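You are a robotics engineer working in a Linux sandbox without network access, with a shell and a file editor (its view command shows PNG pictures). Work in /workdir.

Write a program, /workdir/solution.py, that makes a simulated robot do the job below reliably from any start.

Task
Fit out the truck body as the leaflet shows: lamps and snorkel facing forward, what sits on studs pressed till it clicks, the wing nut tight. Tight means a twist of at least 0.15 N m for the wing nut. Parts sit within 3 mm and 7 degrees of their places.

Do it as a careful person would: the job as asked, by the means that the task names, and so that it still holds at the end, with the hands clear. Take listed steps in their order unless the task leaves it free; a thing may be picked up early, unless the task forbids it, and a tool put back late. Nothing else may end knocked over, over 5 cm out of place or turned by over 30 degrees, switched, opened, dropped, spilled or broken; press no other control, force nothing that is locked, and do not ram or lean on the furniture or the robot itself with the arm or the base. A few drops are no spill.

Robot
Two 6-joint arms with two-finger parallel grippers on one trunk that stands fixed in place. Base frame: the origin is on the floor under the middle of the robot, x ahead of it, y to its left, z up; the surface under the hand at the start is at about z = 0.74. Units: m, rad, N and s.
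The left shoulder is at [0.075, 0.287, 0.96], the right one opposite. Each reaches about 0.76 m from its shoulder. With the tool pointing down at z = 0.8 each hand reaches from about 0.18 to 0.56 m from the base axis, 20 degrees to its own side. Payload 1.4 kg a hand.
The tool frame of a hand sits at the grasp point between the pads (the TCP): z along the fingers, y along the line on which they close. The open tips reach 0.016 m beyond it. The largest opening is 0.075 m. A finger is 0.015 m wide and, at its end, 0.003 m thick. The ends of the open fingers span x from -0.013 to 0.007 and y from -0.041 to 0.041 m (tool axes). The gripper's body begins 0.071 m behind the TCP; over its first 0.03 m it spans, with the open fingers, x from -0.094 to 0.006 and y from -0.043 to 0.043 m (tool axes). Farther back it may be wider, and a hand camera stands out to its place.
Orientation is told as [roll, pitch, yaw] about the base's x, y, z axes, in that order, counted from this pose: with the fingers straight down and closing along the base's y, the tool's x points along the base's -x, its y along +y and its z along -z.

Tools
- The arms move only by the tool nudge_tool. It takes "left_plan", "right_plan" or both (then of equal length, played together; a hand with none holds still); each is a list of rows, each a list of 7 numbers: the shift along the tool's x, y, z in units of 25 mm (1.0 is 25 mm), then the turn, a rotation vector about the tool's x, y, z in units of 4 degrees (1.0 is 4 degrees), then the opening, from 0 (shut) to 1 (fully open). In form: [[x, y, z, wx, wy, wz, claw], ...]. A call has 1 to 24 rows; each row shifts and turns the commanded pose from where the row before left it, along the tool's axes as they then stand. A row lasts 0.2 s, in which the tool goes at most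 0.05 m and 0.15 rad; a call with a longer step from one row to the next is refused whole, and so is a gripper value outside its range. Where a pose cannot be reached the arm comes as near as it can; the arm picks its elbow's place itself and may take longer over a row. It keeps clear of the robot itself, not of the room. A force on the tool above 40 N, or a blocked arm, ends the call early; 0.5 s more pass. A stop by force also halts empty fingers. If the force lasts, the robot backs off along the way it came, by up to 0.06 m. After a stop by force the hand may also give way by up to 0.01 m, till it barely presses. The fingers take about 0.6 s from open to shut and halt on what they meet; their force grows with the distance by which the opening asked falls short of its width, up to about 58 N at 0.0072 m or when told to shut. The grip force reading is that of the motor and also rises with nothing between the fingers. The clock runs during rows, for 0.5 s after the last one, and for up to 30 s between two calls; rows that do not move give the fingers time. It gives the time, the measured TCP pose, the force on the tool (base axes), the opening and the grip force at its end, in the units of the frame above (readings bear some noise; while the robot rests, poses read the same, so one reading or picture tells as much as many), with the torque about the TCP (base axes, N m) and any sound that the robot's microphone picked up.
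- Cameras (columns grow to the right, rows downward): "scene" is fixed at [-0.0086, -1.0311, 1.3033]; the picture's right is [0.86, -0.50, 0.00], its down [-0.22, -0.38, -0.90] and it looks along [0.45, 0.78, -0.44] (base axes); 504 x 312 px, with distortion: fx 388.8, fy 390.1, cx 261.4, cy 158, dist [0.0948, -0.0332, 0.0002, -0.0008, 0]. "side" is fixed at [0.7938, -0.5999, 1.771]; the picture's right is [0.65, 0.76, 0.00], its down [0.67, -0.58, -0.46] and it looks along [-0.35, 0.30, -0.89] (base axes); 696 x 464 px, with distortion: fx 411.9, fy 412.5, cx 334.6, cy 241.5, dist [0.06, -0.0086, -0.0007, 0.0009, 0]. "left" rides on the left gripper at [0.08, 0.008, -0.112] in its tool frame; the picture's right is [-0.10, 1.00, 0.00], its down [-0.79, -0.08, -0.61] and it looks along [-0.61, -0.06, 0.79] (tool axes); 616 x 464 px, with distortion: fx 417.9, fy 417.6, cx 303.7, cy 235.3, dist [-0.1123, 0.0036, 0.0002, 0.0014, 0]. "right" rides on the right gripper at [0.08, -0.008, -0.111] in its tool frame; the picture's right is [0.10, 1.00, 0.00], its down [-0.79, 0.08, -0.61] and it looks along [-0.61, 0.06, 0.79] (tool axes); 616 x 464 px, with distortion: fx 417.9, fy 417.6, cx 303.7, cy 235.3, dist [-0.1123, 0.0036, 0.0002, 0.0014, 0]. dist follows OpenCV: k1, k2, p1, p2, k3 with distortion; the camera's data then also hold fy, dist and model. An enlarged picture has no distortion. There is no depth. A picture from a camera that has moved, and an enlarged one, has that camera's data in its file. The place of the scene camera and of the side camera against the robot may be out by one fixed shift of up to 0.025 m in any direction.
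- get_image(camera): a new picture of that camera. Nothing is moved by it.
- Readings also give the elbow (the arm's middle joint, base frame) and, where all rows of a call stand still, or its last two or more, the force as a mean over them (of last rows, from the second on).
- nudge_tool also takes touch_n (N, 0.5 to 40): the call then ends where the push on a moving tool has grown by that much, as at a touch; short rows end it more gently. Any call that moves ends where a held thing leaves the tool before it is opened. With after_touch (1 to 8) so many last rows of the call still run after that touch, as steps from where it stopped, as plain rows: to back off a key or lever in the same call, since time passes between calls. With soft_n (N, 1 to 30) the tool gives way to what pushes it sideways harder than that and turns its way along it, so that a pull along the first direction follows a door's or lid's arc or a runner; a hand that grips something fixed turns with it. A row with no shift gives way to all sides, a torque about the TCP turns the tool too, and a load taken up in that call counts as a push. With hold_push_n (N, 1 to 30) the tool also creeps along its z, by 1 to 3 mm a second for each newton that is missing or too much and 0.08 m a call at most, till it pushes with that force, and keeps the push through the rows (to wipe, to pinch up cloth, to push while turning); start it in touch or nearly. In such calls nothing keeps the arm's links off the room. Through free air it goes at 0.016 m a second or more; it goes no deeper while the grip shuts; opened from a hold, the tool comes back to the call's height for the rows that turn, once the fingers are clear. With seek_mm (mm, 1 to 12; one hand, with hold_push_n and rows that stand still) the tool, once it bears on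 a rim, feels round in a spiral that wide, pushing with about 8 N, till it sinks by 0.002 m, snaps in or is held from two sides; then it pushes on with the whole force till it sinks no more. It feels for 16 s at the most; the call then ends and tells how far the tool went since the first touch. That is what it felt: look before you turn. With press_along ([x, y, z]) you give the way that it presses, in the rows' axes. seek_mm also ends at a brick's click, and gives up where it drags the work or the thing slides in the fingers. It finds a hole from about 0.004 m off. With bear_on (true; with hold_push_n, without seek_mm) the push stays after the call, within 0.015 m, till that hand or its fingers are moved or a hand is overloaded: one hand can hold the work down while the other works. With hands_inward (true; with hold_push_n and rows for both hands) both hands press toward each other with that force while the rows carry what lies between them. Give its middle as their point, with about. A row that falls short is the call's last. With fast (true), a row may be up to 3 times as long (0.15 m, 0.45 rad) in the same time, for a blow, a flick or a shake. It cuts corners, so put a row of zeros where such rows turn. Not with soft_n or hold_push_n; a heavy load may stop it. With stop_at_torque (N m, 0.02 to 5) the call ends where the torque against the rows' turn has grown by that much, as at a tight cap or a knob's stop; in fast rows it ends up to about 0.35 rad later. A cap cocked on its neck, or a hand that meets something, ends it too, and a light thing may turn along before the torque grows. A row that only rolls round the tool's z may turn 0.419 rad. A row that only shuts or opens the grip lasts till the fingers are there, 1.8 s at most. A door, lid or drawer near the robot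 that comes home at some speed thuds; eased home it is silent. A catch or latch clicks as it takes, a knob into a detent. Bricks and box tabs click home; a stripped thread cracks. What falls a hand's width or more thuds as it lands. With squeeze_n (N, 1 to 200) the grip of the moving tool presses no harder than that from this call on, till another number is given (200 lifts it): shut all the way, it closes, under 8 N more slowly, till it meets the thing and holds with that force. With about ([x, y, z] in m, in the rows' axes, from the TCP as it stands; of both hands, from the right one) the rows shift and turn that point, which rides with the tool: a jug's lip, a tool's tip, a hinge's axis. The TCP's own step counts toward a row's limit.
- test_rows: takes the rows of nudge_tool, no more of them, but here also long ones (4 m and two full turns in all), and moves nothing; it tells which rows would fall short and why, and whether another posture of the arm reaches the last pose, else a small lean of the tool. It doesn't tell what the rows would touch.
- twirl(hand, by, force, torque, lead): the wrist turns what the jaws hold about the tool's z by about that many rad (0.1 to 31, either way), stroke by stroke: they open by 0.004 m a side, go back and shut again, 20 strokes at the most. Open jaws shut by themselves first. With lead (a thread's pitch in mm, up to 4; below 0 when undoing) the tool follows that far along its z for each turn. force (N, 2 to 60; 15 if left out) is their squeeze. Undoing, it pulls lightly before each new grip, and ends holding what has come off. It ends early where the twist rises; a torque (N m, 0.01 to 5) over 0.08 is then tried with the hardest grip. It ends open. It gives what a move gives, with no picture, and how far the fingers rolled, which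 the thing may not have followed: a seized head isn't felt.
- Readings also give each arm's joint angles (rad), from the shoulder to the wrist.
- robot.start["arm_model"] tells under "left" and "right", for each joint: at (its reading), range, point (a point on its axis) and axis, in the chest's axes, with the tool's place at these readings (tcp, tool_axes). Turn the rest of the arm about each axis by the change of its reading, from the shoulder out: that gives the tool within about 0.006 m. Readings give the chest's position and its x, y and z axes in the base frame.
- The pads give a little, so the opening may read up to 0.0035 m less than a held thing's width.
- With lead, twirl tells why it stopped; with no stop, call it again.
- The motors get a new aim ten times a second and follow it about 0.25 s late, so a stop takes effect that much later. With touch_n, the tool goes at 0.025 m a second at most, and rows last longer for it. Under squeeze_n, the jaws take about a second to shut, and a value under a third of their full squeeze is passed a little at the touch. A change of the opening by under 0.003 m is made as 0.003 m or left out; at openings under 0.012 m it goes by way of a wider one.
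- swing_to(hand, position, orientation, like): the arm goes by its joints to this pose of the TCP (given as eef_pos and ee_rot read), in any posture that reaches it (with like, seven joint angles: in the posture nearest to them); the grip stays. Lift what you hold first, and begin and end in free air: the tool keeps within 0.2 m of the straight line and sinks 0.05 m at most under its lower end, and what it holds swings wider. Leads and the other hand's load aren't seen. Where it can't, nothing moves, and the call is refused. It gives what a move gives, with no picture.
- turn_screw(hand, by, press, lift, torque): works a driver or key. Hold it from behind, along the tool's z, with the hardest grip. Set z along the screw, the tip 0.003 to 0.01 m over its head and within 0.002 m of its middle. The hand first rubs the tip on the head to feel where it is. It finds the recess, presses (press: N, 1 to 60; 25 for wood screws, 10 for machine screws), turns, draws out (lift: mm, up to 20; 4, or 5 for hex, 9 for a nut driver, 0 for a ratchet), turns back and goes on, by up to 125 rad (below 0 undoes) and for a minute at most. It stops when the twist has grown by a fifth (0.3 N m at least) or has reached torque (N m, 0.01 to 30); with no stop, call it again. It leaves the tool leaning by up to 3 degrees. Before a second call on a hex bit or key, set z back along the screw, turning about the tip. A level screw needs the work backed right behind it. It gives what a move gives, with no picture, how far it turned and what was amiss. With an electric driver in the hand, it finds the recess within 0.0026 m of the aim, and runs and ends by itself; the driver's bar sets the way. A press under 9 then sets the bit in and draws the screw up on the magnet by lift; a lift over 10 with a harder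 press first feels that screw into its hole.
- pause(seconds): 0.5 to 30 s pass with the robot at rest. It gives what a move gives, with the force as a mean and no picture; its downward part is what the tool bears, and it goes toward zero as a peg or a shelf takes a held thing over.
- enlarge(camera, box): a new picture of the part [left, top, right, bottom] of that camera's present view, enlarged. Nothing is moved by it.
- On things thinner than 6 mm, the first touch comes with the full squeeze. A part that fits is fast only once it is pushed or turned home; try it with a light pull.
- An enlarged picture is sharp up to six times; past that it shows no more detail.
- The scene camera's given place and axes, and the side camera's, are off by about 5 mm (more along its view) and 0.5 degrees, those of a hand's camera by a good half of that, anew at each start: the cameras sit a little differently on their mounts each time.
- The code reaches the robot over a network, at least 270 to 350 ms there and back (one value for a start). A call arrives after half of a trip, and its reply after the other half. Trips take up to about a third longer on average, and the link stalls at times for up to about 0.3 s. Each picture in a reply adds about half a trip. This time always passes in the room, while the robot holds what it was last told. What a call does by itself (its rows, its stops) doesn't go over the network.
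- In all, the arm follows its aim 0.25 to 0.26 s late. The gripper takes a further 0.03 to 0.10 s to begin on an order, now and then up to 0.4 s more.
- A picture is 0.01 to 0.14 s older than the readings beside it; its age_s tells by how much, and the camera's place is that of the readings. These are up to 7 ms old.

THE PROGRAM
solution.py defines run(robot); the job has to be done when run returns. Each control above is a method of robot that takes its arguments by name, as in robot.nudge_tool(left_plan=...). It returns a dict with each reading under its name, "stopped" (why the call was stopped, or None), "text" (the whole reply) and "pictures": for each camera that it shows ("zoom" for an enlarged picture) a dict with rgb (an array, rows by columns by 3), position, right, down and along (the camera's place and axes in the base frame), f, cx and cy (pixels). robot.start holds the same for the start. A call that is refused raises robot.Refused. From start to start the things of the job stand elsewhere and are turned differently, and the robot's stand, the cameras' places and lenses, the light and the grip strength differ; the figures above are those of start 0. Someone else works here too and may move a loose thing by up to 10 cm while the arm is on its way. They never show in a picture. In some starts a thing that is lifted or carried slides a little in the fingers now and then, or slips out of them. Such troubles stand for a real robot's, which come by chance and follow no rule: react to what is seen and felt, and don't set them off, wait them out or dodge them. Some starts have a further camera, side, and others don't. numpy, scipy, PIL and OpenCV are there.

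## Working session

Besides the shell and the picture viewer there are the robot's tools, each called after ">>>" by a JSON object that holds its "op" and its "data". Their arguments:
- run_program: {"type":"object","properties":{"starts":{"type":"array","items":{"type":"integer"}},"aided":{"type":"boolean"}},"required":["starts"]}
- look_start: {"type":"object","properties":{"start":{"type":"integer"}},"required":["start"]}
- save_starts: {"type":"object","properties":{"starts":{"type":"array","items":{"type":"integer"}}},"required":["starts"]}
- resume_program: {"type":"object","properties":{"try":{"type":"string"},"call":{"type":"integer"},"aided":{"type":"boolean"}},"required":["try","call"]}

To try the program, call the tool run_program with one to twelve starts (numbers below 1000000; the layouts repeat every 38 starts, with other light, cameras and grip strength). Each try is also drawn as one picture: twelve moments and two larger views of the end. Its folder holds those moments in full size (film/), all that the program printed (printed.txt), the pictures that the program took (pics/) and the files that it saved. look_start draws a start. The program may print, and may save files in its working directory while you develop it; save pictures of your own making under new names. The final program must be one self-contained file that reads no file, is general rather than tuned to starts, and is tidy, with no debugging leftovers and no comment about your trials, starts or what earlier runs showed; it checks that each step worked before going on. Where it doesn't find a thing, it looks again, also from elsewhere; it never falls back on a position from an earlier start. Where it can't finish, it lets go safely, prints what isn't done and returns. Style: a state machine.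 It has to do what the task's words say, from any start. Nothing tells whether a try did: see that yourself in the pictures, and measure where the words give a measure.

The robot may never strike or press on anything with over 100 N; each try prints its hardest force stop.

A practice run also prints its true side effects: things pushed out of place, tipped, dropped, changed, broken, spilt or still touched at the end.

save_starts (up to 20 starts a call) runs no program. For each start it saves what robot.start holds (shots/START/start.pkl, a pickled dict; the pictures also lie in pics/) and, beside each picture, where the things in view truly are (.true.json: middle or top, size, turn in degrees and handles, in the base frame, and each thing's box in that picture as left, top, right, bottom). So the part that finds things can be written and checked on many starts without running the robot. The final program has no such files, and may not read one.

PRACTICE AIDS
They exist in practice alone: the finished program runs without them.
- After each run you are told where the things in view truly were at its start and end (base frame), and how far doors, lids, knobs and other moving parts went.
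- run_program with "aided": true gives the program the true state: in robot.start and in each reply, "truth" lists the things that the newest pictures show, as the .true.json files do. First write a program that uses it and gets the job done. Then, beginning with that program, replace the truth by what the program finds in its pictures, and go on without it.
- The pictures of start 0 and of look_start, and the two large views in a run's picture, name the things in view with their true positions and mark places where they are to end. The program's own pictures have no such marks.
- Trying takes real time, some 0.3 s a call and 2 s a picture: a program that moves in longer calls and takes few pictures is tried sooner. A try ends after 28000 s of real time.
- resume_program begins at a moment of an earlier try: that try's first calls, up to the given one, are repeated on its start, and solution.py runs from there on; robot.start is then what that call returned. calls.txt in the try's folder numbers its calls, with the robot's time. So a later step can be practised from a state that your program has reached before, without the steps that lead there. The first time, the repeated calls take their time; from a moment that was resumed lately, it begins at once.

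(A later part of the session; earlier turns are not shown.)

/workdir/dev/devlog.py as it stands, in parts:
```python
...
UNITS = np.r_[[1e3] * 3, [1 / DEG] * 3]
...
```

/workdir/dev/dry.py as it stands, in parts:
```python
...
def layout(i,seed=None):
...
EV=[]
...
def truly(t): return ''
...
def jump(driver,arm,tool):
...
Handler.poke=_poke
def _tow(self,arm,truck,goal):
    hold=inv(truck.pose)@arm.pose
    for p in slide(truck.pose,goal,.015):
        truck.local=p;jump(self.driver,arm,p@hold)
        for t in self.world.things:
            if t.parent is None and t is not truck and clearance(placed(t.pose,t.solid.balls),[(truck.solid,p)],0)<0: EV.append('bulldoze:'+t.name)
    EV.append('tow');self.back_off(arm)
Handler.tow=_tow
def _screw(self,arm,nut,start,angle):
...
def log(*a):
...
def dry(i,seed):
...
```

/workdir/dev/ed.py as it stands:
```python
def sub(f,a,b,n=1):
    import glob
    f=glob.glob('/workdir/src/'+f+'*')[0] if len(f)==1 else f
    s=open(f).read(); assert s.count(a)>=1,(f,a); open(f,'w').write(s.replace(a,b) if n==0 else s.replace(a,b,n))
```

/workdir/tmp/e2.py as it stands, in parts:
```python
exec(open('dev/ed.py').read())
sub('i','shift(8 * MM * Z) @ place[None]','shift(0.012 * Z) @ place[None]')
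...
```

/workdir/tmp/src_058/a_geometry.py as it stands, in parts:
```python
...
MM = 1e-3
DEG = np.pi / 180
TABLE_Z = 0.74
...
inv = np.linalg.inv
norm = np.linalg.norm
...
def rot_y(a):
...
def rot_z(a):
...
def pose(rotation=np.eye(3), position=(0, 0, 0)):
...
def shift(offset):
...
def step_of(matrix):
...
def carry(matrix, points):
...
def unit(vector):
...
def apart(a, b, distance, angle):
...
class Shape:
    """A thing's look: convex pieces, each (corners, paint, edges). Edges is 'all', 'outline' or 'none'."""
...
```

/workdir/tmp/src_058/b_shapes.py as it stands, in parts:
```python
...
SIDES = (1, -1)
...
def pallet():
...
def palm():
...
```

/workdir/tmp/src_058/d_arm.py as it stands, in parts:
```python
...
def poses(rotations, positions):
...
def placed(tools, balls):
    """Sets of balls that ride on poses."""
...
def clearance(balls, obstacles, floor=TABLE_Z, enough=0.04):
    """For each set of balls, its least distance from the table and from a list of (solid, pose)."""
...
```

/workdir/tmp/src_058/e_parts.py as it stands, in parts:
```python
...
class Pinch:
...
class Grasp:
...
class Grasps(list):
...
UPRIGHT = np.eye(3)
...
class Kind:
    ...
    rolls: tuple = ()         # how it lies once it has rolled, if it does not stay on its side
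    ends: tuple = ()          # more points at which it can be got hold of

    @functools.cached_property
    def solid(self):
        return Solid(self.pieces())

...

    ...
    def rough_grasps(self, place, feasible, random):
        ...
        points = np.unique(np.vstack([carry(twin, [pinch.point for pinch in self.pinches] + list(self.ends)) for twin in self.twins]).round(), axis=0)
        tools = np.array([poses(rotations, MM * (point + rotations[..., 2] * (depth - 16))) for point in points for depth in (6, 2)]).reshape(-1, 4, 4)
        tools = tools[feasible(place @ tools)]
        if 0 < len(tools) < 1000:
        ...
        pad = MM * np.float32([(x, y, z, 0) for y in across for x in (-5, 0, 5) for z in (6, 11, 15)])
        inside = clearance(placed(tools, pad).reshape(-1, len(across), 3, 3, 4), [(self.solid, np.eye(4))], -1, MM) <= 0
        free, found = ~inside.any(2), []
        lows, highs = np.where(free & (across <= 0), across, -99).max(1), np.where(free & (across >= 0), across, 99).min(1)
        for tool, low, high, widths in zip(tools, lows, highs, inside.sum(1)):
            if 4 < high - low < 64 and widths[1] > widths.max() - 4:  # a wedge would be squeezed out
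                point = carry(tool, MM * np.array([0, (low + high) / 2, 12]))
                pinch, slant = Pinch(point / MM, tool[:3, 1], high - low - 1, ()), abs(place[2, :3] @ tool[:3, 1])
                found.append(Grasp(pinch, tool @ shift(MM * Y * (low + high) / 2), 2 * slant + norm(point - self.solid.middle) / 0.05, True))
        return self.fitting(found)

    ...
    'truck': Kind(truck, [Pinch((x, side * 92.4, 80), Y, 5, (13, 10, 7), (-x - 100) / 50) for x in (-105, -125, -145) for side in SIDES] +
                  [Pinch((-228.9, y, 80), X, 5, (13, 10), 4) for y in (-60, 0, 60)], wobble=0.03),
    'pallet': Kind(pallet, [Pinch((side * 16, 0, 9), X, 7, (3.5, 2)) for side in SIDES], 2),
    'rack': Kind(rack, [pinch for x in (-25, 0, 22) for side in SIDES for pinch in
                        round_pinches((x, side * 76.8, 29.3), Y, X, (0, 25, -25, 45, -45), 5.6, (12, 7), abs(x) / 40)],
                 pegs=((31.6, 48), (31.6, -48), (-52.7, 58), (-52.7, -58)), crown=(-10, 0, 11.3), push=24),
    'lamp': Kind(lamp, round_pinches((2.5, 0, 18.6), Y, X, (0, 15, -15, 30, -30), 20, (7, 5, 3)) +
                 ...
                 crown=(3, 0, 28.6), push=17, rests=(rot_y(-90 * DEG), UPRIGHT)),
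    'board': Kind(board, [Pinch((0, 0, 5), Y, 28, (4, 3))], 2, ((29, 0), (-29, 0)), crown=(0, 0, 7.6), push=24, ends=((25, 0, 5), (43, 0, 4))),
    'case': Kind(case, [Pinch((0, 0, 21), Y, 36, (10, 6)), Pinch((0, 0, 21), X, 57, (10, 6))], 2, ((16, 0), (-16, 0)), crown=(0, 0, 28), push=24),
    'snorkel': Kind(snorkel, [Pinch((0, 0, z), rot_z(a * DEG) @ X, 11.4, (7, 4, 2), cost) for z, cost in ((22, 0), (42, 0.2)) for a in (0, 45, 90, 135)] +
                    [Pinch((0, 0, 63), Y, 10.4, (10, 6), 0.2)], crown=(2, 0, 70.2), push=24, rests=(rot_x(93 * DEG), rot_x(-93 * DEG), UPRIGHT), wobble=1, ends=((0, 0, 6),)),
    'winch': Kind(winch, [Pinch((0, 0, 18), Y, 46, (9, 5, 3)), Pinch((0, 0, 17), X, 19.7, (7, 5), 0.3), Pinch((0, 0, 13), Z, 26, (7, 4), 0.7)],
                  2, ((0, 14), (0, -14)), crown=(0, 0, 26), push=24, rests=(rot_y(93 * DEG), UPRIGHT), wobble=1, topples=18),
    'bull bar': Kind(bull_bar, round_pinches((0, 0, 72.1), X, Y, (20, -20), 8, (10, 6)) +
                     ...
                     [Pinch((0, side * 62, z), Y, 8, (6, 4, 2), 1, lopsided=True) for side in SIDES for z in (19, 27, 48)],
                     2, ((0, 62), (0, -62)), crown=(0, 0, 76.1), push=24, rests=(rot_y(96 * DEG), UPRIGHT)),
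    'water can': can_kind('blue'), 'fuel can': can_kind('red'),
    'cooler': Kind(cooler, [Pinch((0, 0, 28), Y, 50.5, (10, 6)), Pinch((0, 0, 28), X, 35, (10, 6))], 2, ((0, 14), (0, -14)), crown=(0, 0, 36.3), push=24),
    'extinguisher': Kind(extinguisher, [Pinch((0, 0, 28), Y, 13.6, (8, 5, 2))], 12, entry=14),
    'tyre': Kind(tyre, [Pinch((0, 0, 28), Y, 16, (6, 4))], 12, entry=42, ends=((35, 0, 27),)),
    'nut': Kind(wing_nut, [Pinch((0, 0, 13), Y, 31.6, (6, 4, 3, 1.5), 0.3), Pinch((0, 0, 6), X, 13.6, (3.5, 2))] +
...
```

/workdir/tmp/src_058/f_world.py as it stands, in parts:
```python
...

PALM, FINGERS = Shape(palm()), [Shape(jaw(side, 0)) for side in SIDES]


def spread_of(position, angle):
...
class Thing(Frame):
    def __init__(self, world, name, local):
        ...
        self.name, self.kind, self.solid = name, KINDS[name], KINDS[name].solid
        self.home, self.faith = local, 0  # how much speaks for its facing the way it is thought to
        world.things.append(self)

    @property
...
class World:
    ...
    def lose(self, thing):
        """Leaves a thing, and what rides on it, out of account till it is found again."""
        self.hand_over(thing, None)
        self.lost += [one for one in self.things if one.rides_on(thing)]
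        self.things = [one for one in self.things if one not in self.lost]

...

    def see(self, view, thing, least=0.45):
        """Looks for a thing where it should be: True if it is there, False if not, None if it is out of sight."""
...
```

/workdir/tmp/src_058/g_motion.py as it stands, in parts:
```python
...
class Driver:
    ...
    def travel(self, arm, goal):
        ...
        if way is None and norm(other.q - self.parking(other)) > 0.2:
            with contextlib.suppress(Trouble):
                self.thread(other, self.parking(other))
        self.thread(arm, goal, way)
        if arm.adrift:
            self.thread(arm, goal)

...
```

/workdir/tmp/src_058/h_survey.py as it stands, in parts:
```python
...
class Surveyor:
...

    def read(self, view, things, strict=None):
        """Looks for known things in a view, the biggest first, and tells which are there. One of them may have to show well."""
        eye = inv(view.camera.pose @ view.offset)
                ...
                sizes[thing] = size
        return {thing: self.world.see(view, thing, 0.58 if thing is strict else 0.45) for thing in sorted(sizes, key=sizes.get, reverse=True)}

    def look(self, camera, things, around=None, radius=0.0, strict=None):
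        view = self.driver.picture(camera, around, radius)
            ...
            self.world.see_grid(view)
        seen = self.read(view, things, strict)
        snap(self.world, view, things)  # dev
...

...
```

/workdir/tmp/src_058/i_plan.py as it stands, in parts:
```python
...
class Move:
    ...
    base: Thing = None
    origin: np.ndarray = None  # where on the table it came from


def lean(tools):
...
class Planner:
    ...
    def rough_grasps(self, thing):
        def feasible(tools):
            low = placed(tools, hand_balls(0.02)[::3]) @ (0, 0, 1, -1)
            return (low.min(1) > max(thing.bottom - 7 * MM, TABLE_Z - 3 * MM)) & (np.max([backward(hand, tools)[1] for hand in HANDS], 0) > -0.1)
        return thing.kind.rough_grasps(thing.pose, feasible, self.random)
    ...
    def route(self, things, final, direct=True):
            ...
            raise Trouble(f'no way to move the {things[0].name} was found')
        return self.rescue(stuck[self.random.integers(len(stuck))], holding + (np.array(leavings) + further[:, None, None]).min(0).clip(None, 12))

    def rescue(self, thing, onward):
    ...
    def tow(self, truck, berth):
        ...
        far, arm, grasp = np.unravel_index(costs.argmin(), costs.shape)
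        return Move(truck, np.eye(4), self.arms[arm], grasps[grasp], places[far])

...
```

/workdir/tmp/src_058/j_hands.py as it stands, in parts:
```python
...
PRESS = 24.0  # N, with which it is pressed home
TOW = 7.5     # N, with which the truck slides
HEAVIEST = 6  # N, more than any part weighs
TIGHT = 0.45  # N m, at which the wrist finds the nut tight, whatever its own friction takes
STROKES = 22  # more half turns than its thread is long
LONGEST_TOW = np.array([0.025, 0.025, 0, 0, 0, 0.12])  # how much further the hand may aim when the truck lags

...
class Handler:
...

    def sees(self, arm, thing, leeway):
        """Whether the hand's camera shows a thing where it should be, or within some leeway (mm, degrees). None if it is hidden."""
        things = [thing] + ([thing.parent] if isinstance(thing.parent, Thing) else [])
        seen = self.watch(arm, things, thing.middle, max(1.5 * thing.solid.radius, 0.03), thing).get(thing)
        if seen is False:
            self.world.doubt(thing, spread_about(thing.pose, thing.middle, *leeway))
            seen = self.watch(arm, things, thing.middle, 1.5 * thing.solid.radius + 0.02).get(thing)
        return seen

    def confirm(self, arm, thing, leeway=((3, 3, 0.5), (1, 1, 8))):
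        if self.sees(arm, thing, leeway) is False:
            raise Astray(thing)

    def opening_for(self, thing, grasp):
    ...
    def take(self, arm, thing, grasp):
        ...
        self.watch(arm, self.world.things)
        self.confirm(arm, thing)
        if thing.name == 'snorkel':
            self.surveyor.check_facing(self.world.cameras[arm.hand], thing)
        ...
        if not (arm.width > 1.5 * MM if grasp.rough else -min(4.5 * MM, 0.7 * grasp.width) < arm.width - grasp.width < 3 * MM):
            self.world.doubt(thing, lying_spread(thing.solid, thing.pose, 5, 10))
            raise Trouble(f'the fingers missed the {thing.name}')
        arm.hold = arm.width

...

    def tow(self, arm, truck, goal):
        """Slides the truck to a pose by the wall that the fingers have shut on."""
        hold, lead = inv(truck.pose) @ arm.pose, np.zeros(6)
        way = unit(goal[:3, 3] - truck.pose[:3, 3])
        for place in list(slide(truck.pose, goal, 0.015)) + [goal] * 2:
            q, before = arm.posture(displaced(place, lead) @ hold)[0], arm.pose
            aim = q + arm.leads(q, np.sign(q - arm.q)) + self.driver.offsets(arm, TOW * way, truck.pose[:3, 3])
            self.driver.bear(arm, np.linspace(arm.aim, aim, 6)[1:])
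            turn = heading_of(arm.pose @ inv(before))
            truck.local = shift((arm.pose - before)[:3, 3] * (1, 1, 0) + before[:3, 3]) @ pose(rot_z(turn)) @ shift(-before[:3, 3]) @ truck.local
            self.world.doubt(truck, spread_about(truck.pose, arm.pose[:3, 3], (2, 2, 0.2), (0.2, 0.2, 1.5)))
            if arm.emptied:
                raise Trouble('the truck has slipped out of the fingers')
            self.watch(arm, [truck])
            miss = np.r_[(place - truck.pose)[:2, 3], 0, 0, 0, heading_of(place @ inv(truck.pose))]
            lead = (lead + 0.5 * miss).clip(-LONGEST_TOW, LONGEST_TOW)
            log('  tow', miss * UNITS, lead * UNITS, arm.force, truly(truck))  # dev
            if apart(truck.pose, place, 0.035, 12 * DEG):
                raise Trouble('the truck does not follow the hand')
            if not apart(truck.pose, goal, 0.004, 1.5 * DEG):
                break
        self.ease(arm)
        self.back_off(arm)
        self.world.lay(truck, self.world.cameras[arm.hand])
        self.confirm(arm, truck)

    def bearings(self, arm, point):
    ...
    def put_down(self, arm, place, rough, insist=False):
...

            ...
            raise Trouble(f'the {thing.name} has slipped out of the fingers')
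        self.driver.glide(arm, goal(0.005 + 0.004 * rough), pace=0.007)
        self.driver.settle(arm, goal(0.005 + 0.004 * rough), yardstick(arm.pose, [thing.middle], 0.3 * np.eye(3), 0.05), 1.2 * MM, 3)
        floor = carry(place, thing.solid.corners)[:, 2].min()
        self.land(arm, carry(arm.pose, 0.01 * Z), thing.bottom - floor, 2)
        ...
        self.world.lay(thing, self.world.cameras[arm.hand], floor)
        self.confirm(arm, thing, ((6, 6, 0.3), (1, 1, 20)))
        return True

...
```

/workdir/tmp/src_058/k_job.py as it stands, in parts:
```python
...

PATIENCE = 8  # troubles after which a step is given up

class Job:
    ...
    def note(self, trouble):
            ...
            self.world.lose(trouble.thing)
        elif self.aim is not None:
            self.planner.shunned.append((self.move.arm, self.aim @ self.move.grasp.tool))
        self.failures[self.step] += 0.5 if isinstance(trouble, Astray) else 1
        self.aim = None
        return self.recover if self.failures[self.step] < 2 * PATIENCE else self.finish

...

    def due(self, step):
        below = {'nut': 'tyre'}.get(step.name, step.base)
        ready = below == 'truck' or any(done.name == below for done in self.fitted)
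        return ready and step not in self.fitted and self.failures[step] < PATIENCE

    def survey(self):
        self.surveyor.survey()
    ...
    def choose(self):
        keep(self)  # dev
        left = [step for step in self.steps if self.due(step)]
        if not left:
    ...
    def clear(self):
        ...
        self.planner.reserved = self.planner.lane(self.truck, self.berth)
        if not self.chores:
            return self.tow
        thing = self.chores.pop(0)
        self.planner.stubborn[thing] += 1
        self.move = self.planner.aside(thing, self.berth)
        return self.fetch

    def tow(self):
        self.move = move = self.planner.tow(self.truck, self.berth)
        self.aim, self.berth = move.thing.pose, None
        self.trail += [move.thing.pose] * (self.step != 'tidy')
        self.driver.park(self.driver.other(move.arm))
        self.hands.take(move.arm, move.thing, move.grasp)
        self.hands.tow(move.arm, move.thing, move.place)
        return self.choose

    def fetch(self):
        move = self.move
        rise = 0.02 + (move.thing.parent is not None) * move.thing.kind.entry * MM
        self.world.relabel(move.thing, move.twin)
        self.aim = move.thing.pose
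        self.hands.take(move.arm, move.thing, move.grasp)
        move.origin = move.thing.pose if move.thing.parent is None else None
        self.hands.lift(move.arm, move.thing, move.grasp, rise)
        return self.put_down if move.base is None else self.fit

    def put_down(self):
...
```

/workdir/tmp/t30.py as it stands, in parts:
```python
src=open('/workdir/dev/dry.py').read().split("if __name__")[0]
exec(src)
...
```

```bash
cd /workdir; cat > tmp/e59.py <<'E'
exec(open('dev/ed.py').read())
# --- stricter recognition
sub('e', """    ends: tuple = ()          # more points at which it can be got hold of
""", """    ends: tuple = ()          # more points at which it can be got hold of
    likeness: float = 0.66    # how well its edges match a close picture at least, in its true pose
    drag: float = 0           # with how many newtons it slides on the table
""")
sub('e', "for y in (-60, 0, 60)], wobble=0.03),", "for y in (-60, 0, 60)], wobble=0.03, likeness=0.45, drag=7.5),")
sub('e', "[Pinch((side * 16, 0, 9), X, 7, (3.5, 2)) for side in SIDES], 2),", "[Pinch((side * 16, y, 9), X, 7, (3.5, 2), abs(y) / 20) for side in SIDES for y in (0, 18, -18, 33, -33)], 2),")
sub('e', "crown=(-10, 0, 11.3), push=24),", "crown=(-10, 0, 11.3), push=24, likeness=0.6),")
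sub('e', "UPRIGHT), wobble=1, ends=((0, 0, 6),)),", "UPRIGHT),\n                    wobble=1, ends=((0, 0, 6),), likeness=0.62),")
sub('e', "wobble=1, topples=18),", "wobble=1, topples=18, likeness=0.6),")
sub('e', "rests=(rot_y(96 * DEG), UPRIGHT)),", "rests=(rot_y(96 * DEG), UPRIGHT), likeness=0.55),")
sub('e', "12, entry=14),", "12, entry=14, likeness=0.58),")
sub('e', "ends=((35, 0, 27),)),", "ends=((35, 0, 27),), likeness=0.58),")
sub('f', """        self.home, self.faith = local, 0  # how much speaks for its facing the way it is thought to
""", """        self.home, self.faith = local, 0  # how much speaks for its facing the way it is thought to
        self.likeness = self.kind.likeness  # less is asked of it each time that it has to be found anew
""")
sub('f', """        self.hand_over(thing, None)
        self.lost +=""", """        self.hand_over(thing, None)
        thing.likeness = max(thing.likeness - 0.03, GLIMPSE)
        self.lost +=""")
sub('f', "def see(self, view, thing, least=0.45):", "def see(self, view, thing, least=GLIMPSE):")
sub('f', """PALM, FINGERS = Shape(palm()), [Shape(jaw(side, 0)) for side in SIDES]
""", """PALM, FINGERS = Shape(palm()), [Shape(jaw(side, 0)) for side in SIDES]
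GLIMPSE = 0.45  # how well a thing's edges must match a picture for it to count as seen
""")
sub('h', '''    def read(self, view, things, strict=None):
        """Looks for known things in a view, the biggest first, and tells which are there. One of them may have to show well."""''',
'''    def read(self, view, things, strict=None, least=GLIMPSE):
        """Looks for known things in a view, the biggest first, and tells which are there. One of them may have to match better."""''')
sub('h', "0.58 if thing is strict else 0.45)", "least if thing is strict else GLIMPSE)")
sub('h', "def look(self, camera, things, around=None, radius=0.0, strict=None):", "def look(self, camera, things, around=None, radius=0.0, *strict):")
sub('h', "seen = self.read(view, things, strict)", "seen = self.read(view, things, *strict)")
sub('j', "def sees(self, arm, thing, leeway):", "def sees(self, arm, thing, leeway, least=GLIMPSE):")
sub('j', "max(1.5 * thing.solid.radius, 0.03), thing).get(thing)", "max(1.5 * thing.solid.radius, 0.03), thing, max(least, 0.58)).get(thing)")
sub('j', "1.5 * thing.solid.radius + 0.02).get(thing)", "1.5 * thing.solid.radius + 0.02, thing, least).get(thing)")
sub('j', """    def confirm(self, arm, thing, leeway=((3, 3, 0.5), (1, 1, 8))):
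        if self.sees(arm, thing, leeway) is False:
            raise Astray(thing)
""", """    def confirm(self, arm, thing, least=GLIMPSE, leeway=((3, 3, 0.5), (1, 1, 8))):
        if self.sees(arm, thing, leeway, least) is False:
            raise Astray(thing)
""")
sub('j', """        self.confirm(arm, thing)
        if thing.name == 'snorkel':""", """        self.confirm(arm, thing, thing.likeness if thing.parent is None else GLIMPSE)
        if thing.name == 'snorkel':""")
sub('j', """            self.world.doubt(thing, lying_spread(thing.solid, thing.pose, 5, 10))
            raise Trouble(f'the fingers missed""", """            self.driver.grip(arm, max(opening, arm.width + 8 * MM))
            self.back_off(arm)
            self.world.doubt(thing, lying_spread(thing.solid, thing.pose, 5, 10))
            self.confirm(arm, thing, thing.likeness)
            raise Trouble(f'the fingers missed""")
sub('j', "self.confirm(arm, thing, ((6, 6, 0.3), (1, 1, 20)))", "self.confirm(arm, thing, thing.likeness, ((6, 6, 0.3), (1, 1, 20)))")
sub('k', """        elif self.aim is not None:
            self.planner.shunned""", """        if self.aim is not None:
            self.planner.shunned""")
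# --- putting down whatever happens
sub('j', """        self.driver.glide(arm, goal(0.005 + 0.004 * rough), pace=0.007)
        self.driver.settle(arm, goal(0.005 + 0.004 * rough), yardstick(arm.pose, [thing.middle], 0.3 * np.eye(3), 0.05), 1.2 * MM, 3)
""", """        with contextlib.suppress(Trouble):
            self.driver.glide(arm, goal(0.005 + 0.004 * rough), pace=0.007)
            self.driver.settle(arm, goal(0.005 + 0.004 * rough), yardstick(arm.pose, [thing.middle], 0.3 * np.eye(3), 0.05), 1.2 * MM, 3)
""")
# --- patience
sub('k', "PATIENCE = 8  # troubles after which a step is given up", "PATIENCE = 9  # troubles after which a step is left till the others are done; after as many more it is given up")
sub('k', "self.failures[self.step] < 2 * PATIENCE else self.finish", "self.failures[self.step] < 3 * PATIENCE else self.finish")
sub('k', "def due(self, step):", "def due(self, step, patience):")
sub('k', "self.failures[step] < PATIENCE\n\n    def survey", "self.failures[step] < patience\n\n    def survey")
sub('k', "left = [step for step in self.steps if self.due(step)]", "left = [step for patience in (PATIENCE, 2 * PATIENCE) for step in self.steps if self.due(step, patience)]")
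E
python tmp/e59.py; grep -n "confirm(\|\.sees(\|\.look(\|\.watch(" src/*.py | cut -c1-170 | grep -v "def " | wc -l; grep -n "def sweeps" -B22 -A12 src/d_arm.py; grep -n "def clearance" -A22 src/*.py
```

```text
24
104-
105-def finger_balls():
106-    """Points on its edges and its outer face."""
107-    points = []
108-    for z in (16, 12, 8, 3, -2, -8, -15, -23, -31, -40, -50, -60, -74):
109-        back, thick, thin = finger_rib(z)
110-        points += [(5.8, 0, z, 0), (back, 0, z, 0), *np.linspace((5.8, thick, z, 0), (back, thin, z, 0), 2 + int((5.8 - back) / 19))]
111-    return MM * np.array(points)
112-
113-
114-FINGER_BALLS = finger_balls()
115-FINGER_FACE = MM * np.float32([(x, 0, z, 0) for z in range(15, -61, -3) for x in np.arange(7, finger_rib(z)[0] - 3, -3)])
116-PALM_BALLS = MM * np.array([(x, y, -82, 13) for x in (-83, -64, -44, -24, -5) for y in (-36, -12, 12, 36)] +
117-                           [(-44, 0, z, 32) for z in (-110, -135, -165)] + [(-85, y, -108, 22) for y in (-14, 14)] +
118-                           [(87, 0, -121, 24), (58, 0, -131, 14), (34, 0, -128, 14), (10, 0, -120, 16)])
119-
120-
121-def hand_balls(opening):
122-    fingers = FINGER_BALLS + (0, opening / 2, 0, 0)
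123-    return np.vstack([fingers, fingers * (1, -1, 1, 1), PALM_BALLS])
124-
125-
126:def sweeps(tools, openings, sway=0.025):
127-    """Balls for the space that hands need to get to some poses, with their fingers open so wide and swaying about their tips."""
128-    balls = np.array([hand_balls(0), hand_balls(1)])
129-    tips, rim = balls[0, :, 2] > 0.01, (balls[0, :, 3] > 0.02) | (balls[0, :, 3] > 0) & (np.abs(balls[0, :, 1]) > 0.03)
130-    balls[..., 3] += sway * np.hypot(balls[..., 0], balls[..., 2] - 0.016)
131-    trail = [balls[:, which] - (0, 0, back * MM, 0) for which, backs in ((tips, (6, 12, 20, 30, 40)), (rim, (14, 28, 40))) for back in backs]
132-    shut, wide = np.float32(np.hstack([balls] + trail))
133-    return placed(tools, shut + np.float32(np.minimum(openings, OPEN))[:, None, None] * (wide - shut))
134-
135-
136-def link_balls(hand, q):
137-    """Balls along the arm from the middle of the upper arm to the wrist."""
138-    points, axes, _ = chain(hand, q)
src/d_arm.py:188:def clearance(balls, obstacles, floor=TABLE_Z, enough=0.04):
src/d_arm.py-189-    """For each set of balls, its least distance from the table and from a list of (solid, pose)."""
src/d_arm.py-190-    x, y, z, radii = flat = np.ascontiguousarray(balls.reshape(-1, 4).T, np.float32)
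src/d_arm.py-191-    bottoms, places = z - radii, np.array([place for _, place in obstacles]).reshape(-1, 4, 4)
src/d_arm.py-192-    boxes = np.array([(solid.middle, solid.half) for solid, _ in obstacles]).reshape(-1, 2, 3)
src/d_arm.py-193-    middles = (places[:, :3, :3] * boxes[:, :1]).sum(2) + places[:, :3, 3]
src/d_arm.py-194-    halves = (np.abs(places[:, :3, :3]) * boxes[:, 1:]).sum(2) + enough
src/d_arm.py-195-    low, high = flat.min(1, initial=9), flat.max(1, initial=-9)
src/d_arm.py-196-    least = np.minimum(bottoms - floor, enough)
src/d_arm.py-197-    for k in np.flatnonzero(((middles + halves > low[:3] - high[3]) & (middles - halves < high[:3] + high[3])).all(1)):
src/d_arm.py-198-        middle, half = middles[k].tolist(), halves[k].tolist()
src/d_arm.py-199-        near = np.flatnonzero((bottoms < middle[2] + half[2]) & (np.abs(y - middle[1]) - radii < half[1]))
src/d_arm.py-200-        near = near[np.abs(x[near] - middle[0]) - radii[near] < half[0]]
src/d_arm.py-201-        if len(near):
src/d_arm.py-202-            least[near] = np.minimum(least[near], obstacles[k][0].gaps(flat[:, near], places[k]))
src/d_arm.py-203-    return least.reshape(balls.shape[:-1]).min(-1).astype(float)
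```

```bash
cd /workdir; cat > tmp/e60.py <<'E'
exec(open('dev/ed.py').read())
sub('j', """            self.driver.grip(arm, max(opening, arm.width + 8 * MM))
            self.back_off(arm)""", """            self.back_off(arm)""")
sub('e', """        tools = np.array([poses(rotations, MM * (point + rotations[..., 2] * (depth - 16))) for point in points for depth in (6, 2)]).reshape(-1, 4, 4)
""", """        tools = np.vstack([poses(rotations, MM * (point + rise * place[2, :3] + rotations[..., 2] * (depth - 16)))
                           for point in points for depth, rise in ((6, 0), (2, 0), (8, 4.5))])
""")
sub('e', """        inside = clearance(placed(tools, pad).reshape(-1, len(across), 3, 3, 4), [(self.solid, np.eye(4))], -1, MM) <= 0
        free, found = ~inside.any(2), []
""", """        inside = clearance(placed(tools, pad).reshape(-1, len(across), 3, 3, 1, 4), [(self.solid, np.eye(4))], -1, MM) <= 0
        free, found = ~inside.any((2, 3)), []
""")
sub('e', """        for tool, low, high, widths in zip(tools, lows, highs, inside.sum(1)):
""", """        for tool, low, high, widths, core in zip(tools, lows, highs, inside.any(3).sum(1), inside[:, :, 1, :2].any(2).sum(1)):
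""")
sub('e', """                found.append(Grasp(pinch, tool @ shift(MM * Y * (low + high) / 2), 2 * slant + norm(point - self.solid.middle) / 0.05, True))
""", """                cost = 2 * slant + norm(point - self.solid.middle) / 0.05 + max(pinch.width - core, 0) / 2
                found.append(Grasp(pinch, tool @ shift(MM * Y * (low + high) / 2), cost, True))
""")
# --- the pallet as a sledge
sub('i', """    origin: np.ndarray = None  # where on the table it came from
""", """    origin: np.ndarray = None  # where on the table it came from
    towed: tuple = ()  # if it is slid and not lifted: itself and what lies on it
""")
sub('i', """        return self.rescue(stuck[self.random.integers(len(stuck))], holding + (np.array(leavings) + further[:, None, None]).min(0).clip(None, 12))
""", """        thing, onward = stuck[self.random.integers(len(stuck))], holding + (np.array(leavings) + further[:, None, None]).min(0).clip(None, 12)
        ferries = [self.ferry(pallet, thing, onward) for pallet in self.world.named('pallet') if lies_on(thing, pallet)]
        return next(filter(None, ferries), None) or self.rescue(thing, onward)

    def ferry(self, pallet, thing, onward):
        \"\"\"A move that slides the pallet till a thing on it can be taken by a grasp that costs little from there on. None if there is none.\"\"\"
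        towed = (pallet, *[one for one in self.world.named('board') if lies_on(one, pallet)])
        grasps, others, back = pallet.kind.grasps, self.world.obstacles(*towed), inv(pallet.pose)
        taking = self.efforts(grasps, pallet.pose[None], self.world.obstacles(pallet))[0] + grasps.costs
        if not np.isfinite(taking.min()):
            return None
        best = taking.min(0).argsort()[:40]
        grasps, balls = Grasps([grasps[k] for k in best]), np.vstack([placed(back @ one.pose, one.solid.balls) for one in towed])
        enough, least, move = min(clearance(placed(pallet.pose, balls), others, 0) - MM, 0.007), np.inf, None
        for step in self.random.normal((0.02, 0, 0, 0, 0, 0), (0.02, 0.025, 0, 0, 0, 0.5), (300, 6)):
            place = displaced(pallet.pose, step)
            room = clearance(placed(slide(pallet.pose, place, 0.01), balls), others, 0, 0.015)
            costs = taking[:, best] + 10 * norm(step[:3]) + abs(step[5]) + 1 - room[-1] / 0.015
            if room.min() > enough and costs.min() < least:
                ends = displaced(place, np.outer((0, -0.005), np.eye(6)[0])) @ back @ thing.pose
                costs += max((self.efforts(thing.kind.grasps, end @ thing.kind.twins, others + [(pallet.solid, place)])[0] + onward).min() for end in ends)
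                costs += self.efforts(grasps, place[None], others)[0] if costs.min() < least else 0
                if costs.min() < least:
                    least, (arm, grasp) = costs.min(), np.unravel_index(costs.argmin(), costs.shape)
                    move = Move(pallet, np.eye(4), self.arms[arm], grasps[grasp], place, towed=towed)
        log('PLAN ferry', taking.min(), least, onward.min(), move and step_of(back @ move.place) * UNITS)  # dev
        return move
""")
sub('i', "return Move(truck, np.eye(4), self.arms[arm], grasps[grasp], places[far])", "return Move(truck, np.eye(4), self.arms[arm], grasps[grasp], places[far], towed=(truck,))")
sub('k', """        if not self.chores:
            return self.tow
        thing = self.chores.pop(0)
        self.planner.stubborn[thing] += 1
        self.move = self.planner.aside(thing, self.berth)
        return self.fetch

    def tow(self):
        self.move = move = self.planner.tow(self.truck, self.berth)
        self.aim, self.berth = move.thing.pose, None
        self.trail += [move.thing.pose] * (self.step != 'tidy')
        self.driver.park(self.driver.other(move.arm))
        self.hands.take(move.arm, move.thing, move.grasp)
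        self.hands.tow(move.arm, move.thing, move.place)
        return self.choose

    def fetch(self):
        move = self.move
        rise = 0.02 + (move.thing.parent is not None) * move.thing.kind.entry * MM
        self.world.relabel(move.thing, move.twin)
        self.aim = move.thing.pose
        self.hands.take(move.arm, move.thing, move.grasp)
        move.origin = move.thing.pose if move.thing.parent is None else None
        self.hands.lift(move.arm, move.thing, move.grasp, rise)
        return self.put_down if move.base is None else self.fit
""", """        if self.chores:
            thing = self.chores.pop(0)
            self.planner.stubborn[thing] += 1
            self.move = self.planner.aside(thing, self.berth)
        else:
            self.move = self.planner.tow(self.truck, self.berth)
            self.trail += [self.truck.pose] * (self.step != 'tidy')
        return self.fetch

    def fetch(self):
        move = self.move
        self.world.relabel(move.thing, move.twin)
        self.aim = move.thing.pose
        if move.towed:
            self.driver.park(self.driver.other(move.arm))
        self.hands.take(move.arm, move.thing, move.grasp)
        return self.tow if move.towed else self.lift

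    def tow(self):
        self.berth = None
        self.hands.tow(self.move.arm, self.move.towed, self.move.place)
        return self.choose

    def lift(self):
        move, loose = self.move, self.move.thing.parent is None
        move.origin = move.thing.pose if loose else None
        self.hands.lift(move.arm, move.thing, move.grasp, 0.02 + (not loose) * move.thing.kind.entry * MM)
        return self.put_down if move.base is None else self.fit
""")
sub('j', """TOW = 7.5     # N, with which the truck slides
""", "")
sub('j', """    def tow(self, arm, truck, goal):
        \"\"\"Slides the truck to a pose by the wall that the fingers have shut on.\"\"\"
        hold, lead = inv(truck.pose) @ arm.pose, np.zeros(6)
        way = unit(goal[:3, 3] - truck.pose[:3, 3])
        for place in list(slide(truck.pose, goal, 0.015)) + [goal] * 2:
            q, before = arm.posture(displaced(place, lead) @ hold)[0], arm.pose
            aim = q + arm.leads(q, np.sign(q - arm.q)) + self.driver.offsets(arm, TOW * way, truck.pose[:3, 3])
            self.driver.bear(arm, np.linspace(arm.aim, aim, 6)[1:])
            turn = heading_of(arm.pose @ inv(before))
            truck.local = shift((arm.pose - before)[:3, 3] * (1, 1, 0) + before[:3, 3]) @ pose(rot_z(turn)) @ shift(-before[:3, 3]) @ truck.local
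            self.world.doubt(truck, spread_about(truck.pose, arm.pose[:3, 3], (2, 2, 0.2), (0.2, 0.2, 1.5)))
            if arm.emptied:
                raise Trouble('the truck has slipped out of the fingers')
            self.watch(arm, [truck])
            miss = np.r_[(place - truck.pose)[:2, 3], 0, 0, 0, heading_of(place @ inv(truck.pose))]
            lead = (lead + 0.5 * miss).clip(-LONGEST_TOW, LONGEST_TOW)
            log('  tow', miss * UNITS, lead * UNITS, arm.force, truly(truck))  # dev
            if apart(truck.pose, place, 0.035, 12 * DEG):
                raise Trouble('the truck does not follow the hand')
            if not apart(truck.pose, goal, 0.004, 1.5 * DEG):
                break
        self.ease(arm)
        self.back_off(arm)
        self.world.lay(truck, self.world.cameras[arm.hand])
        self.confirm(arm, truck)
""", """    def tow(self, arm, towed, goal):
        \"\"\"Slides the thing that the fingers have shut on to a pose, with those that lie on it.\"\"\"
        thing, lead, floors = towed[0], np.zeros(6), [TABLE_Z] + [PALLET_Z] * len(towed)
        hold, way = inv(thing.pose) @ arm.pose, unit(goal[:3, 3] - thing.pose[:3, 3])
        for place in list(slide(thing.pose, goal, 0.015)) + [goal] * 2:
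            q, before = arm.posture(displaced(place, lead) @ hold)[0], arm.pose
            aim = q + arm.leads(q, np.sign(q - arm.q)) + self.driver.offsets(arm, thing.kind.drag * way, thing.pose[:3, 3])
            self.driver.bear(arm, np.linspace(arm.aim, aim, 6)[1:])
            change = pose(rot_z(heading_of(arm.pose @ inv(before))), np.r_[arm.pose[:2, 3], before[2, 3]]) @ shift(-before[:3, 3])
            for one in towed:
                one.local = change @ one.local
                self.world.doubt(one, spread_about(one.pose, arm.pose[:3, 3], (2, 2, 0.2), (0.2, 0.2, 1.5)))
            if arm.emptied:
                raise Trouble(f'the {thing.name} has slipped out of the fingers')
            self.watch(arm, towed)
            miss = np.r_[(place - thing.pose)[:2, 3], 0, 0, 0, heading_of(place @ inv(thing.pose))]
            lead = (lead + 0.5 * miss).clip(-LONGEST_TOW, LONGEST_TOW)
            log('  tow', miss * UNITS, lead * UNITS, arm.force, truly(thing))  # dev
            if apart(thing.pose, place, 0.035, 12 * DEG):
                raise Trouble(f'the {thing.name} does not follow the hand')
            if not apart(thing.pose, goal, 0.004, 1.5 * DEG):
                break
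        self.ease(arm)
        self.back_off(arm)
        for one, floor in zip(towed, floors):
            self.world.lay(one, self.world.cameras[arm.hand], floor)
            self.confirm(arm, one)
""")
sub('j', "when the truck lags", "when a towed thing lags")
E
python tmp/e60.py; python - <<'E'
s=open('/workdir/dev/dry.py').read()
a=s.index('def _tow');b=s.index('Handler.tow=_tow')
s=s[:a]+'''def _tow(self,arm,towed,goal):
    truck=towed[0];hold=inv(truck.pose)@arm.pose;rel=[inv(truck.pose)@t.pose for t in towed]
    for p in slide(truck.pose,goal,.015):
        for t,r in zip(towed,rel): t.local=p@r
        jump(self.driver,arm,p@hold)
        for t in self.world.things:
            if t.parent is None and t not in towed and clearance(placed(t.pose,t.solid.balls),[(o.solid,o.pose) for o in towed],0)<0: EV.append('bulldoze:'+t.name)
    EV.append('tow:'+truck.name);self.back_off(arm)
'''+s[b:]
open('/workdir/dev/dry.py','w').write(s)
E
python build.py FAILS=14 WALL=85; export OMP_NUM_THREADS=1; (FAILS=6 python dev/dry.py 1 11 2 13 > tmp/d1.txt 2>&1 &); FAILS=6 python dev/dry.py 1 19 26 37 > tmp/d2.txt 2>&1; sleep 20; cat tmp/d1.txt tmp/d2.txt; grep -h "ferry\|rescue" tmp/dry{11,2,13,19,26,37}_1.txt
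```

```text
3386 lines
11 OK  17 94s t2423 puts 16  fuel can 99 [ 0.54 -0.14]->[ 0.42 -0.2 ] tow:truck*2 rescue:board lax11*2 rescue:fuel can stroke180/6
2 OK  17 96s t2630 puts 21  board 99 [ 0.41 -0.04]->[0.4 0.2] tow:truck*2 rescue:board*2 lax11 stroke180/6
13 OK  17 91s t2620 puts 19  board 99 [ 0.44 -0.14]->[ 0.42 -0.24] tow:truck*2 rescue:board stroke180/6
19 OK  17 84s t2532 puts 20  extinguisher 99 [ 0.41 -0.05]->[0.4  0.08] rescue:board rescue:case tow:truck*2 rescue:extinguisher stroke180/6
26 OK  17 92s t2702 puts 21  board 99 [ 0.42 -0.17]->[0.42 0.16] tow:truck*2 rescue:board lax11 stroke180/6
37 BAD 17 106s t3289 puts 29 P nut 99 [ 0.53 -0.11]->[ 0.38 -0.12] tow:truck*3 {choose: no hold on the lamp was found} [ 0.38 -0.12]->[0.38 0.16] rescue:lamp rescue:nut stroke180/6
1025.0 PLAN rescue board 4.31 5.46
1831.4 PLAN rescue fuel can 0.81 1.36
1054.7 PLAN rescue board 1.78 3.03
1176.6 PLAN rescue board 2.52 4.01
1073.9 PLAN rescue board 2.31 3.88
 191.7 PLAN rescue board 8.42 11.14
 331.3 PLAN rescue case 6.74 7.92
2135.1 PLAN rescue extinguisher 1.12 1.30
1280.1 PLAN rescue board 2.20 5.92
1601.2 PLAN rescue lamp 5.01 9.52
2937.3 PLAN rescue nut 7.78 20.88
```

```bash
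cd /workdir; cat > tmp/t34.py <<'E'
src=open('/workdir/dev/dry.py').read().split("if __name__")[0]
exec(src)
np.set_printoptions(precision=3,suppress=True,linewidth=200)
for i in (2,11,13,19,26):
    W=layout(i); P=Planner(W); truck=W.named('truck')[0]; pal=W.named('pallet')[0]
    near,far=sorted(W.named('board'),key=lambda b:b.middle[0])
    W.things.remove(far)
    print(i,lies_on(near,pal),(inv(pal.pose)@near.pose)[:3,3])
    g=pal.kind.grasps
    for nm,obs in (('all',W.obstacles(pal)),('no truck',W.obstacles(pal,truck)),('board',[(near.solid,near.pose),STAND])):
        c=P.efforts(g,pal.pose[None],obs)[0]
        print('  ',nm,{y:round(float(c[:,[k for k,x in enumerate(g) if x.pinch.point[1]==y]].min()),1) for y in (0,18,-18,33,-33)})
E
OMP_NUM_THREADS=1 python tmp/t34.py; grep -n "def stand" -A8 src/b_shapes.py; grep -n "def finger_rib" -A6 src/*.py
```

```text
2 True [ 0.    -0.025  0.012]
   all {0: inf, 18: inf, -18: inf, 33: inf, -33: inf}
   no truck {0: 0.1, 18: 0.1, -18: inf, 33: 0.1, -33: inf}
   board {0: 0.1, 18: 0.1, -18: inf, 33: 0.1, -33: inf}
11 True [ 0.    -0.025  0.012]
   all {0: 0.2, 18: 0.1, -18: inf, 33: 0.1, -33: inf}
   no truck {0: 0.2, 18: 0.1, -18: inf, 33: 0.1, -33: inf}
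   board {0: 0.2, 18: 0.1, -18: inf, 33: 0.1, -33: inf}
13 True [-0.    -0.025  0.012]
   all {0: inf, 18: inf, -18: inf, 33: inf, -33: inf}
   no truck {0: 0.1, 18: 0.1, -18: inf, 33: 0.1, -33: inf}
   board {0: 0.1, 18: 0.1, -18: inf, 33: 0.1, -33: inf}
19 True [-0.    -0.025  0.012]
   all {0: inf, 18: inf, -18: inf, 33: inf, -33: inf}
   no truck {0: 0.1, 18: 0.1, -18: inf, 33: 0.1, -33: inf}
   board {0: 0.1, 18: 0.1, -18: inf, 33: 0.1, -33: inf}
26 True [-0.    -0.025  0.012]
   all {0: inf, 18: inf, -18: inf, 33: inf, -33: inf}
   no truck {0: 0.1, 18: 0.1, -18: inf, 33: 0.1, -33: inf}
   board {0: 0.1, 18: 0.1, -18: inf, 33: 0.1, -33: inf}
210:def stand():
211-    """The robot's own table, mast and shoulders."""
212-    return [(box((-90, 165), (-437, 437), (815, 865)), 'black', 'none'), (disc(45, (860, 1500), at=(-10, 0, 0), sides=8), 'black', 'none')] + \
213-           [(disc(55, (860, 1010), at=(65, side * 300, 0), sides=8), 'black', 'none') for side in SIDES]
src/d_arm.py:100:def finger_rib(z):
src/d_arm.py-101-    """How far back the finger on the tool's +y side reaches at a height, and how thick it is in front and there (mm)."""
src/d_arm.py-102-    return [np.interp(z, (-60, 16), ends) for ends in ((-94, -6.2), (26, 2.9), (18, 2.4))]
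src/d_arm.py-103-
src/d_arm.py-104-
src/d_arm.py-105-def finger_balls():
src/d_arm.py-106-    """Points on its edges and its outer face."""
```

```bash
cd /workdir; cp tmp/src_058/*.py src/; python tmp/e59.py; python - <<'E'
s=open('tmp/e60.py').read()
exec(s[:s.index('# --- the pallet as a sledge')])
sub('e', "    drag: float = 0           # with how many newtons it slides on the table\n", "")
sub('e', "likeness=0.45, drag=7.5),", "likeness=0.45),")
sub('e', "[Pinch((side * 16, y, 9), X, 7, (3.5, 2), abs(y) / 20) for side in SIDES for y in (0, 18, -18, 33, -33)], 2),", "[Pinch((side * 16, 0, 9), X, 7, (3.5, 2)) for side in SIDES], 2),")
sub('e', "push=24, ends=((25, 0, 5), (43, 0, 4))),", "push=24,\n                  ends=((0, 0, 1), (28, 0, 1), (43, 0, 3), (43, 0, -1))),")
sub('i', "max(thing.bottom - 7 * MM, TABLE_Z - 3 * MM)", "max(thing.bottom - 11 * MM, TABLE_Z - 3 * MM)")
s=open('/workdir/dev/dry.py').read()
a=s.index('def _tow');b=s.index('Handler.tow=_tow')
s=s[:a]+'''def _tow(self,arm,truck,goal):
    hold=inv(truck.pose)@arm.pose
    for p in slide(truck.pose,goal,.015):
        truck.local=p;jump(self.driver,arm,p@hold)
        for t in self.world.things:
            if t.parent is None and t is not truck and clearance(placed(t.pose,t.solid.balls),[(truck.solid,p)],0)<0: EV.append('bulldoze:'+t.name)
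    EV.append('tow');self.back_off(arm)
'''+s[b:]
open('/workdir/dev/dry.py','w').write(s)
E
python build.py FAILS=14 WALL=85; cat build.py; ls dev; cat > tmp/t35.py <<'E'
src=open('/workdir/dev/dry.py').read().split("if __name__")[0]
exec(src)
np.set_printoptions(precision=2,suppress=True,linewidth=200)
def show(W,P,t):
    t0=time.time();g=Grasps(P.rough_grasps(t));c=P.efforts(g,t.pose[None],W.obstacles(t))[0]+g.costs
    print('  ',t.name,len(g),np.isfinite(c.min(0)).sum(),f'{time.time()-t0:.1f}s')
    for k in c.min(0).argsort()[[0,1,3,8,23]]:
        x=g[k];tool=t.pose@x.tool
        tips=carry(tool,np.array([(0,s*x.width/2,.016) for s in SIDES]))[:,2]
        print('     ',f'{c[:,k].min():.1f} own {x.cost:.1f}',x.pinch.point,x.pinch.axis,x.pinch.width,f'lean {lean(tool)/DEG:.0f} slant {np.arcsin(tool[2,1])/DEG:.0f} tips',(tips-t.bottom)/MM)
for i in (2,11,13,19,26):
    W=layout(i); P=Planner(W)
    near,far=sorted(W.named('board'),key=lambda b:b.middle[0])
    W.things.remove(far);print(i);show(W,P,near)
for i in (31,37):
    W=layout(i); P=Planner(W);print(i);show(W,P,W.named('nut')[0])
E
OMP_NUM_THREADS=1 python tmp/t35.py
```

```text
3355 lines
"""python build.py [harness.py] [checkpoint.z]: dev build;  python build.py final : stripped build"""
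import sys,glob,base64
text=''.join(open(f).read() for f in sorted(glob.glob('/workdir/src/*.py')))
if sys.argv[1:]==['final']: text=''.join(l for l in text.splitlines(True) if not l.rstrip().endswith('# dev'))
else:
    text+=open('/workdir/dev/devlog.py').read()+''.join('\n\n'+open('/workdir/dev/'+f).read() for f in sys.argv[1:] if f.endswith('.py'))
    text+=''.join('\nRESUME = %r\n'%base64.b64encode(open(f,'rb').read()) for f in sys.argv[1:] if f.endswith('.z'))
    text+=''.join('\n'+f+'\n' for f in sys.argv[1:] if '=' in f)
compile(text,'solution.py','exec');open('/workdir/solution.py','w').write(text);print(len(text.splitlines()),'lines')
ba.py
chk.py
data.py
devlog.py
dry.py
e10.py
e11.py
e12.py
e13.py
e14.py
e20.py
e21.py
e5.py
e6.py
e7.py
e8.py
e9.py
ed.py
errfit.py
exp1.py
exp2.py
exp3.py
exp4.py
fixedcal.py
g.sh
h_close.py
h_drag.py
h_group.py
h_nut.py
h_self.py
h_self2.py
h_strip.py
init0.py
k0.py
lay.py
lib.py
mk_fingers.py
mk_layouts.py
near.py
prof.py
reach.py
run_ba.py
sh.py
show.py
survey.py
survey2.py
survey3.py
survey4.py
t1.py
t10.py
t11.py
t12.py
t13.py
t14.py
t15.py
t16.py
t17.py
t18.py
t19.py
t2.py
t20.py
t21.py
t22.py
t23.py
t3.py
t4.py
t5.py
t6.py
t7.py
t8.py
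t9.py
top.py
tri.py
tt.py
util.py
2
   board 2525 0 6.1s
      inf own 1.9 [-42.96   1.04  -2.98] [-0.31 -0.95  0.  ] 31 lean 8 slant 0 tips [-6.94 -6.94]
      inf own 1.9 [-42.69   0.95  -3.  ] [-0.31 -0.95  0.  ] 31 lean 0 slant 0 tips [-7. -7.]
      inf own 2.3 [-42.86  -0.48  -2.94] [-0.3  -0.93  0.21] 31 lean 14 slant 12 tips [ -3.59 -10.03]
      inf own 1.4 [-44.48   0.08  -2.34] [-0.05 -1.    0.  ] 29 lean 48 slant 0 tips [-5.01 -5.01]
      inf own 1.3 [-43.48   1.4   -2.67] [-0.05 -0.98 -0.21] 29 lean 20 slant -12 tips [-9.45 -3.42]
11
   board 2057 13 5.1s
      6.7 own 4.3 [44.05  1.31  4.21] [ 0.4  -0.89  0.21] 32 lean 49 slant 12 tips [ 4.91 -1.74]
      7.3 own 5.2 [41.88 -0.08  3.38] [-0.1  -0.91  0.41] 28 lean 29 slant 24 tips [ 5.56 -5.83]
      7.7 own 6.2 [43.36  0.77  4.81] [-0.1  -0.91  0.41] 27 lean 25 slant 24 tips [ 6.68 -4.3 ]
      8.5 own 6.2 [45.71 -1.23  4.65] [ 0.33  0.85 -0.41] 29 lean 52 slant -24 tips [-3.69  8.1 ]
      inf own 2.7 [40.33  0.42  4.19] [-0.15  0.97 -0.21] 30 lean 41 slant -12 tips [-1.92  4.31]
13
   board 2390 30 4.2s
      3.5 own 1.8 [42.88  0.62  3.28] [-0.19  0.96 -0.21] 30 lean 12 slant -12 tips [-3.76  2.48]
      4.8 own 2.8 [-43.39   0.56   0.88] [-0.32 -0.92  0.21] 31 lean 20 slant 12 tips [ 0.34 -6.1 ]
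      6.5 own 5.2 [-43.57  -0.2    3.27] [-0.06 -0.91  0.41] 28 lean 25 slant 24 tips [ 5.35 -6.04]
      7.1 own 6.2 [-43.43   0.74   4.81] [-0.17  0.9  -0.41] 27 lean 25 slant -24 tips [-4.3   6.68]
      8.7 own 6.5 [-2.23  0.34  5.87] [ 0.19 -0.96  0.21] 30 lean 34 slant 12 tips [ 5.67 -0.57]
19
   board 1958 2 3.8s
      7.5 own 6.2 [43.4   0.75  4.81] [-0.14 -0.9   0.41] 27 lean 25 slant 24 tips [ 6.68 -4.3 ]
      7.7 own 6.2 [43.13  0.8   4.83] [-0.14 -0.9   0.41] 27 lean 24 slant 24 tips [ 6.66 -4.32]
      inf own 2.3 [42.77  0.59  3.28] [-0.35  0.91 -0.21] 32 lean 12 slant -12 tips [-3.96  2.69]
      inf own 5.6 [41.11  0.38  3.96] [-0.33  0.85  0.41] 30 lean 33 slant 24 tips [ 6.72 -5.48]
      inf own 5.7 [44.58  0.51  3.35] [-0.1   0.91 -0.41] 29 lean 33 slant -24 tips [-5.89  5.91]
26
   board 2747 48 4.5s
      4.8 own 2.8 [-45.42  -0.89   4.4 ] [ 0.29 -0.94  0.21] 30 lean 41 slant 12 tips [ 4.52 -1.72]
      5.4 own 2.3 [-41.94  -0.11   1.24] [ 0.22  0.95 -0.21] 30 lean 34 slant -12 tips [-5.2   1.04]
      5.6 own 2.3 [-44.06   0.11   0.76] [ 0.22  0.95 -0.21] 30 lean 34 slant -12 tips [-5.67  0.56]
      6.5 own 5.1 [-41.37  -0.06   3.55] [-0.03  0.91 -0.41] 28 lean 33 slant -24 tips [-5.48  5.91]
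      7.3 own 5.1 [41.29 -0.19  3.76] [-0.21 -0.89  0.41] 29 lean 33 slant 24 tips [ 6.31 -5.48]
31
   nut 463 0 0.5s
      inf own 4.4 [ 1.22 -3.71  9.17] [ 0.45 -0.77 -0.46] 18 lean 52 slant -24 tips [-0.47  6.86]
      inf own 14.6 [-1.54  0.46 11.71] [ 0.03 -0.95 -0.31] 31 lean 48 slant -0 tips [5.49 5.49]
      inf own 10.5 [-1.35 -0.2  11.51] [ 0.23 -0.93 -0.28] 31 lean 49 slant -12 tips [2.15 8.59]
      inf own 8.1 [-2.75 -6.37 10.64] [ 0.25 -0.82 -0.51] 16 lean 49 slant -12 tips [5.18 8.51]
      inf own 5.5 [-5.8  -1.11  6.53] [-0.14 -0.65 -0.74] 15 lean 57 slant 12 tips [12.23  9.11]
37
   nut 395 0 0.5s
      inf own 0.5 [ 1.72 -1.74 10.79] [-0.14  0.63 -0.76] 27 lean 57 slant 12 tips [5.61 0.  ]
      inf own 0.5 [ 1.95 -1.85 10.67] [-0.14  0.63 -0.76] 27 lean 49 slant 12 tips [ 4.97 -0.64]
      inf own 6.5 [ 1.15 -0.61  7.82] [-0.2   0.97 -0.1 ] 31 lean 57 slant 12 tips [6.86 0.42]
      inf own 7.5 [ 0.48 -1.5   8.35] [ 0.24  0.92 -0.31] 31 lean 57 slant -12 tips [1.04 7.49]
      inf own 6.6 [-1.27 -5.46  7.67] [ 0.05  0.82 -0.57] 26 lean 56 slant -0 tips [6.01 6.01]
```

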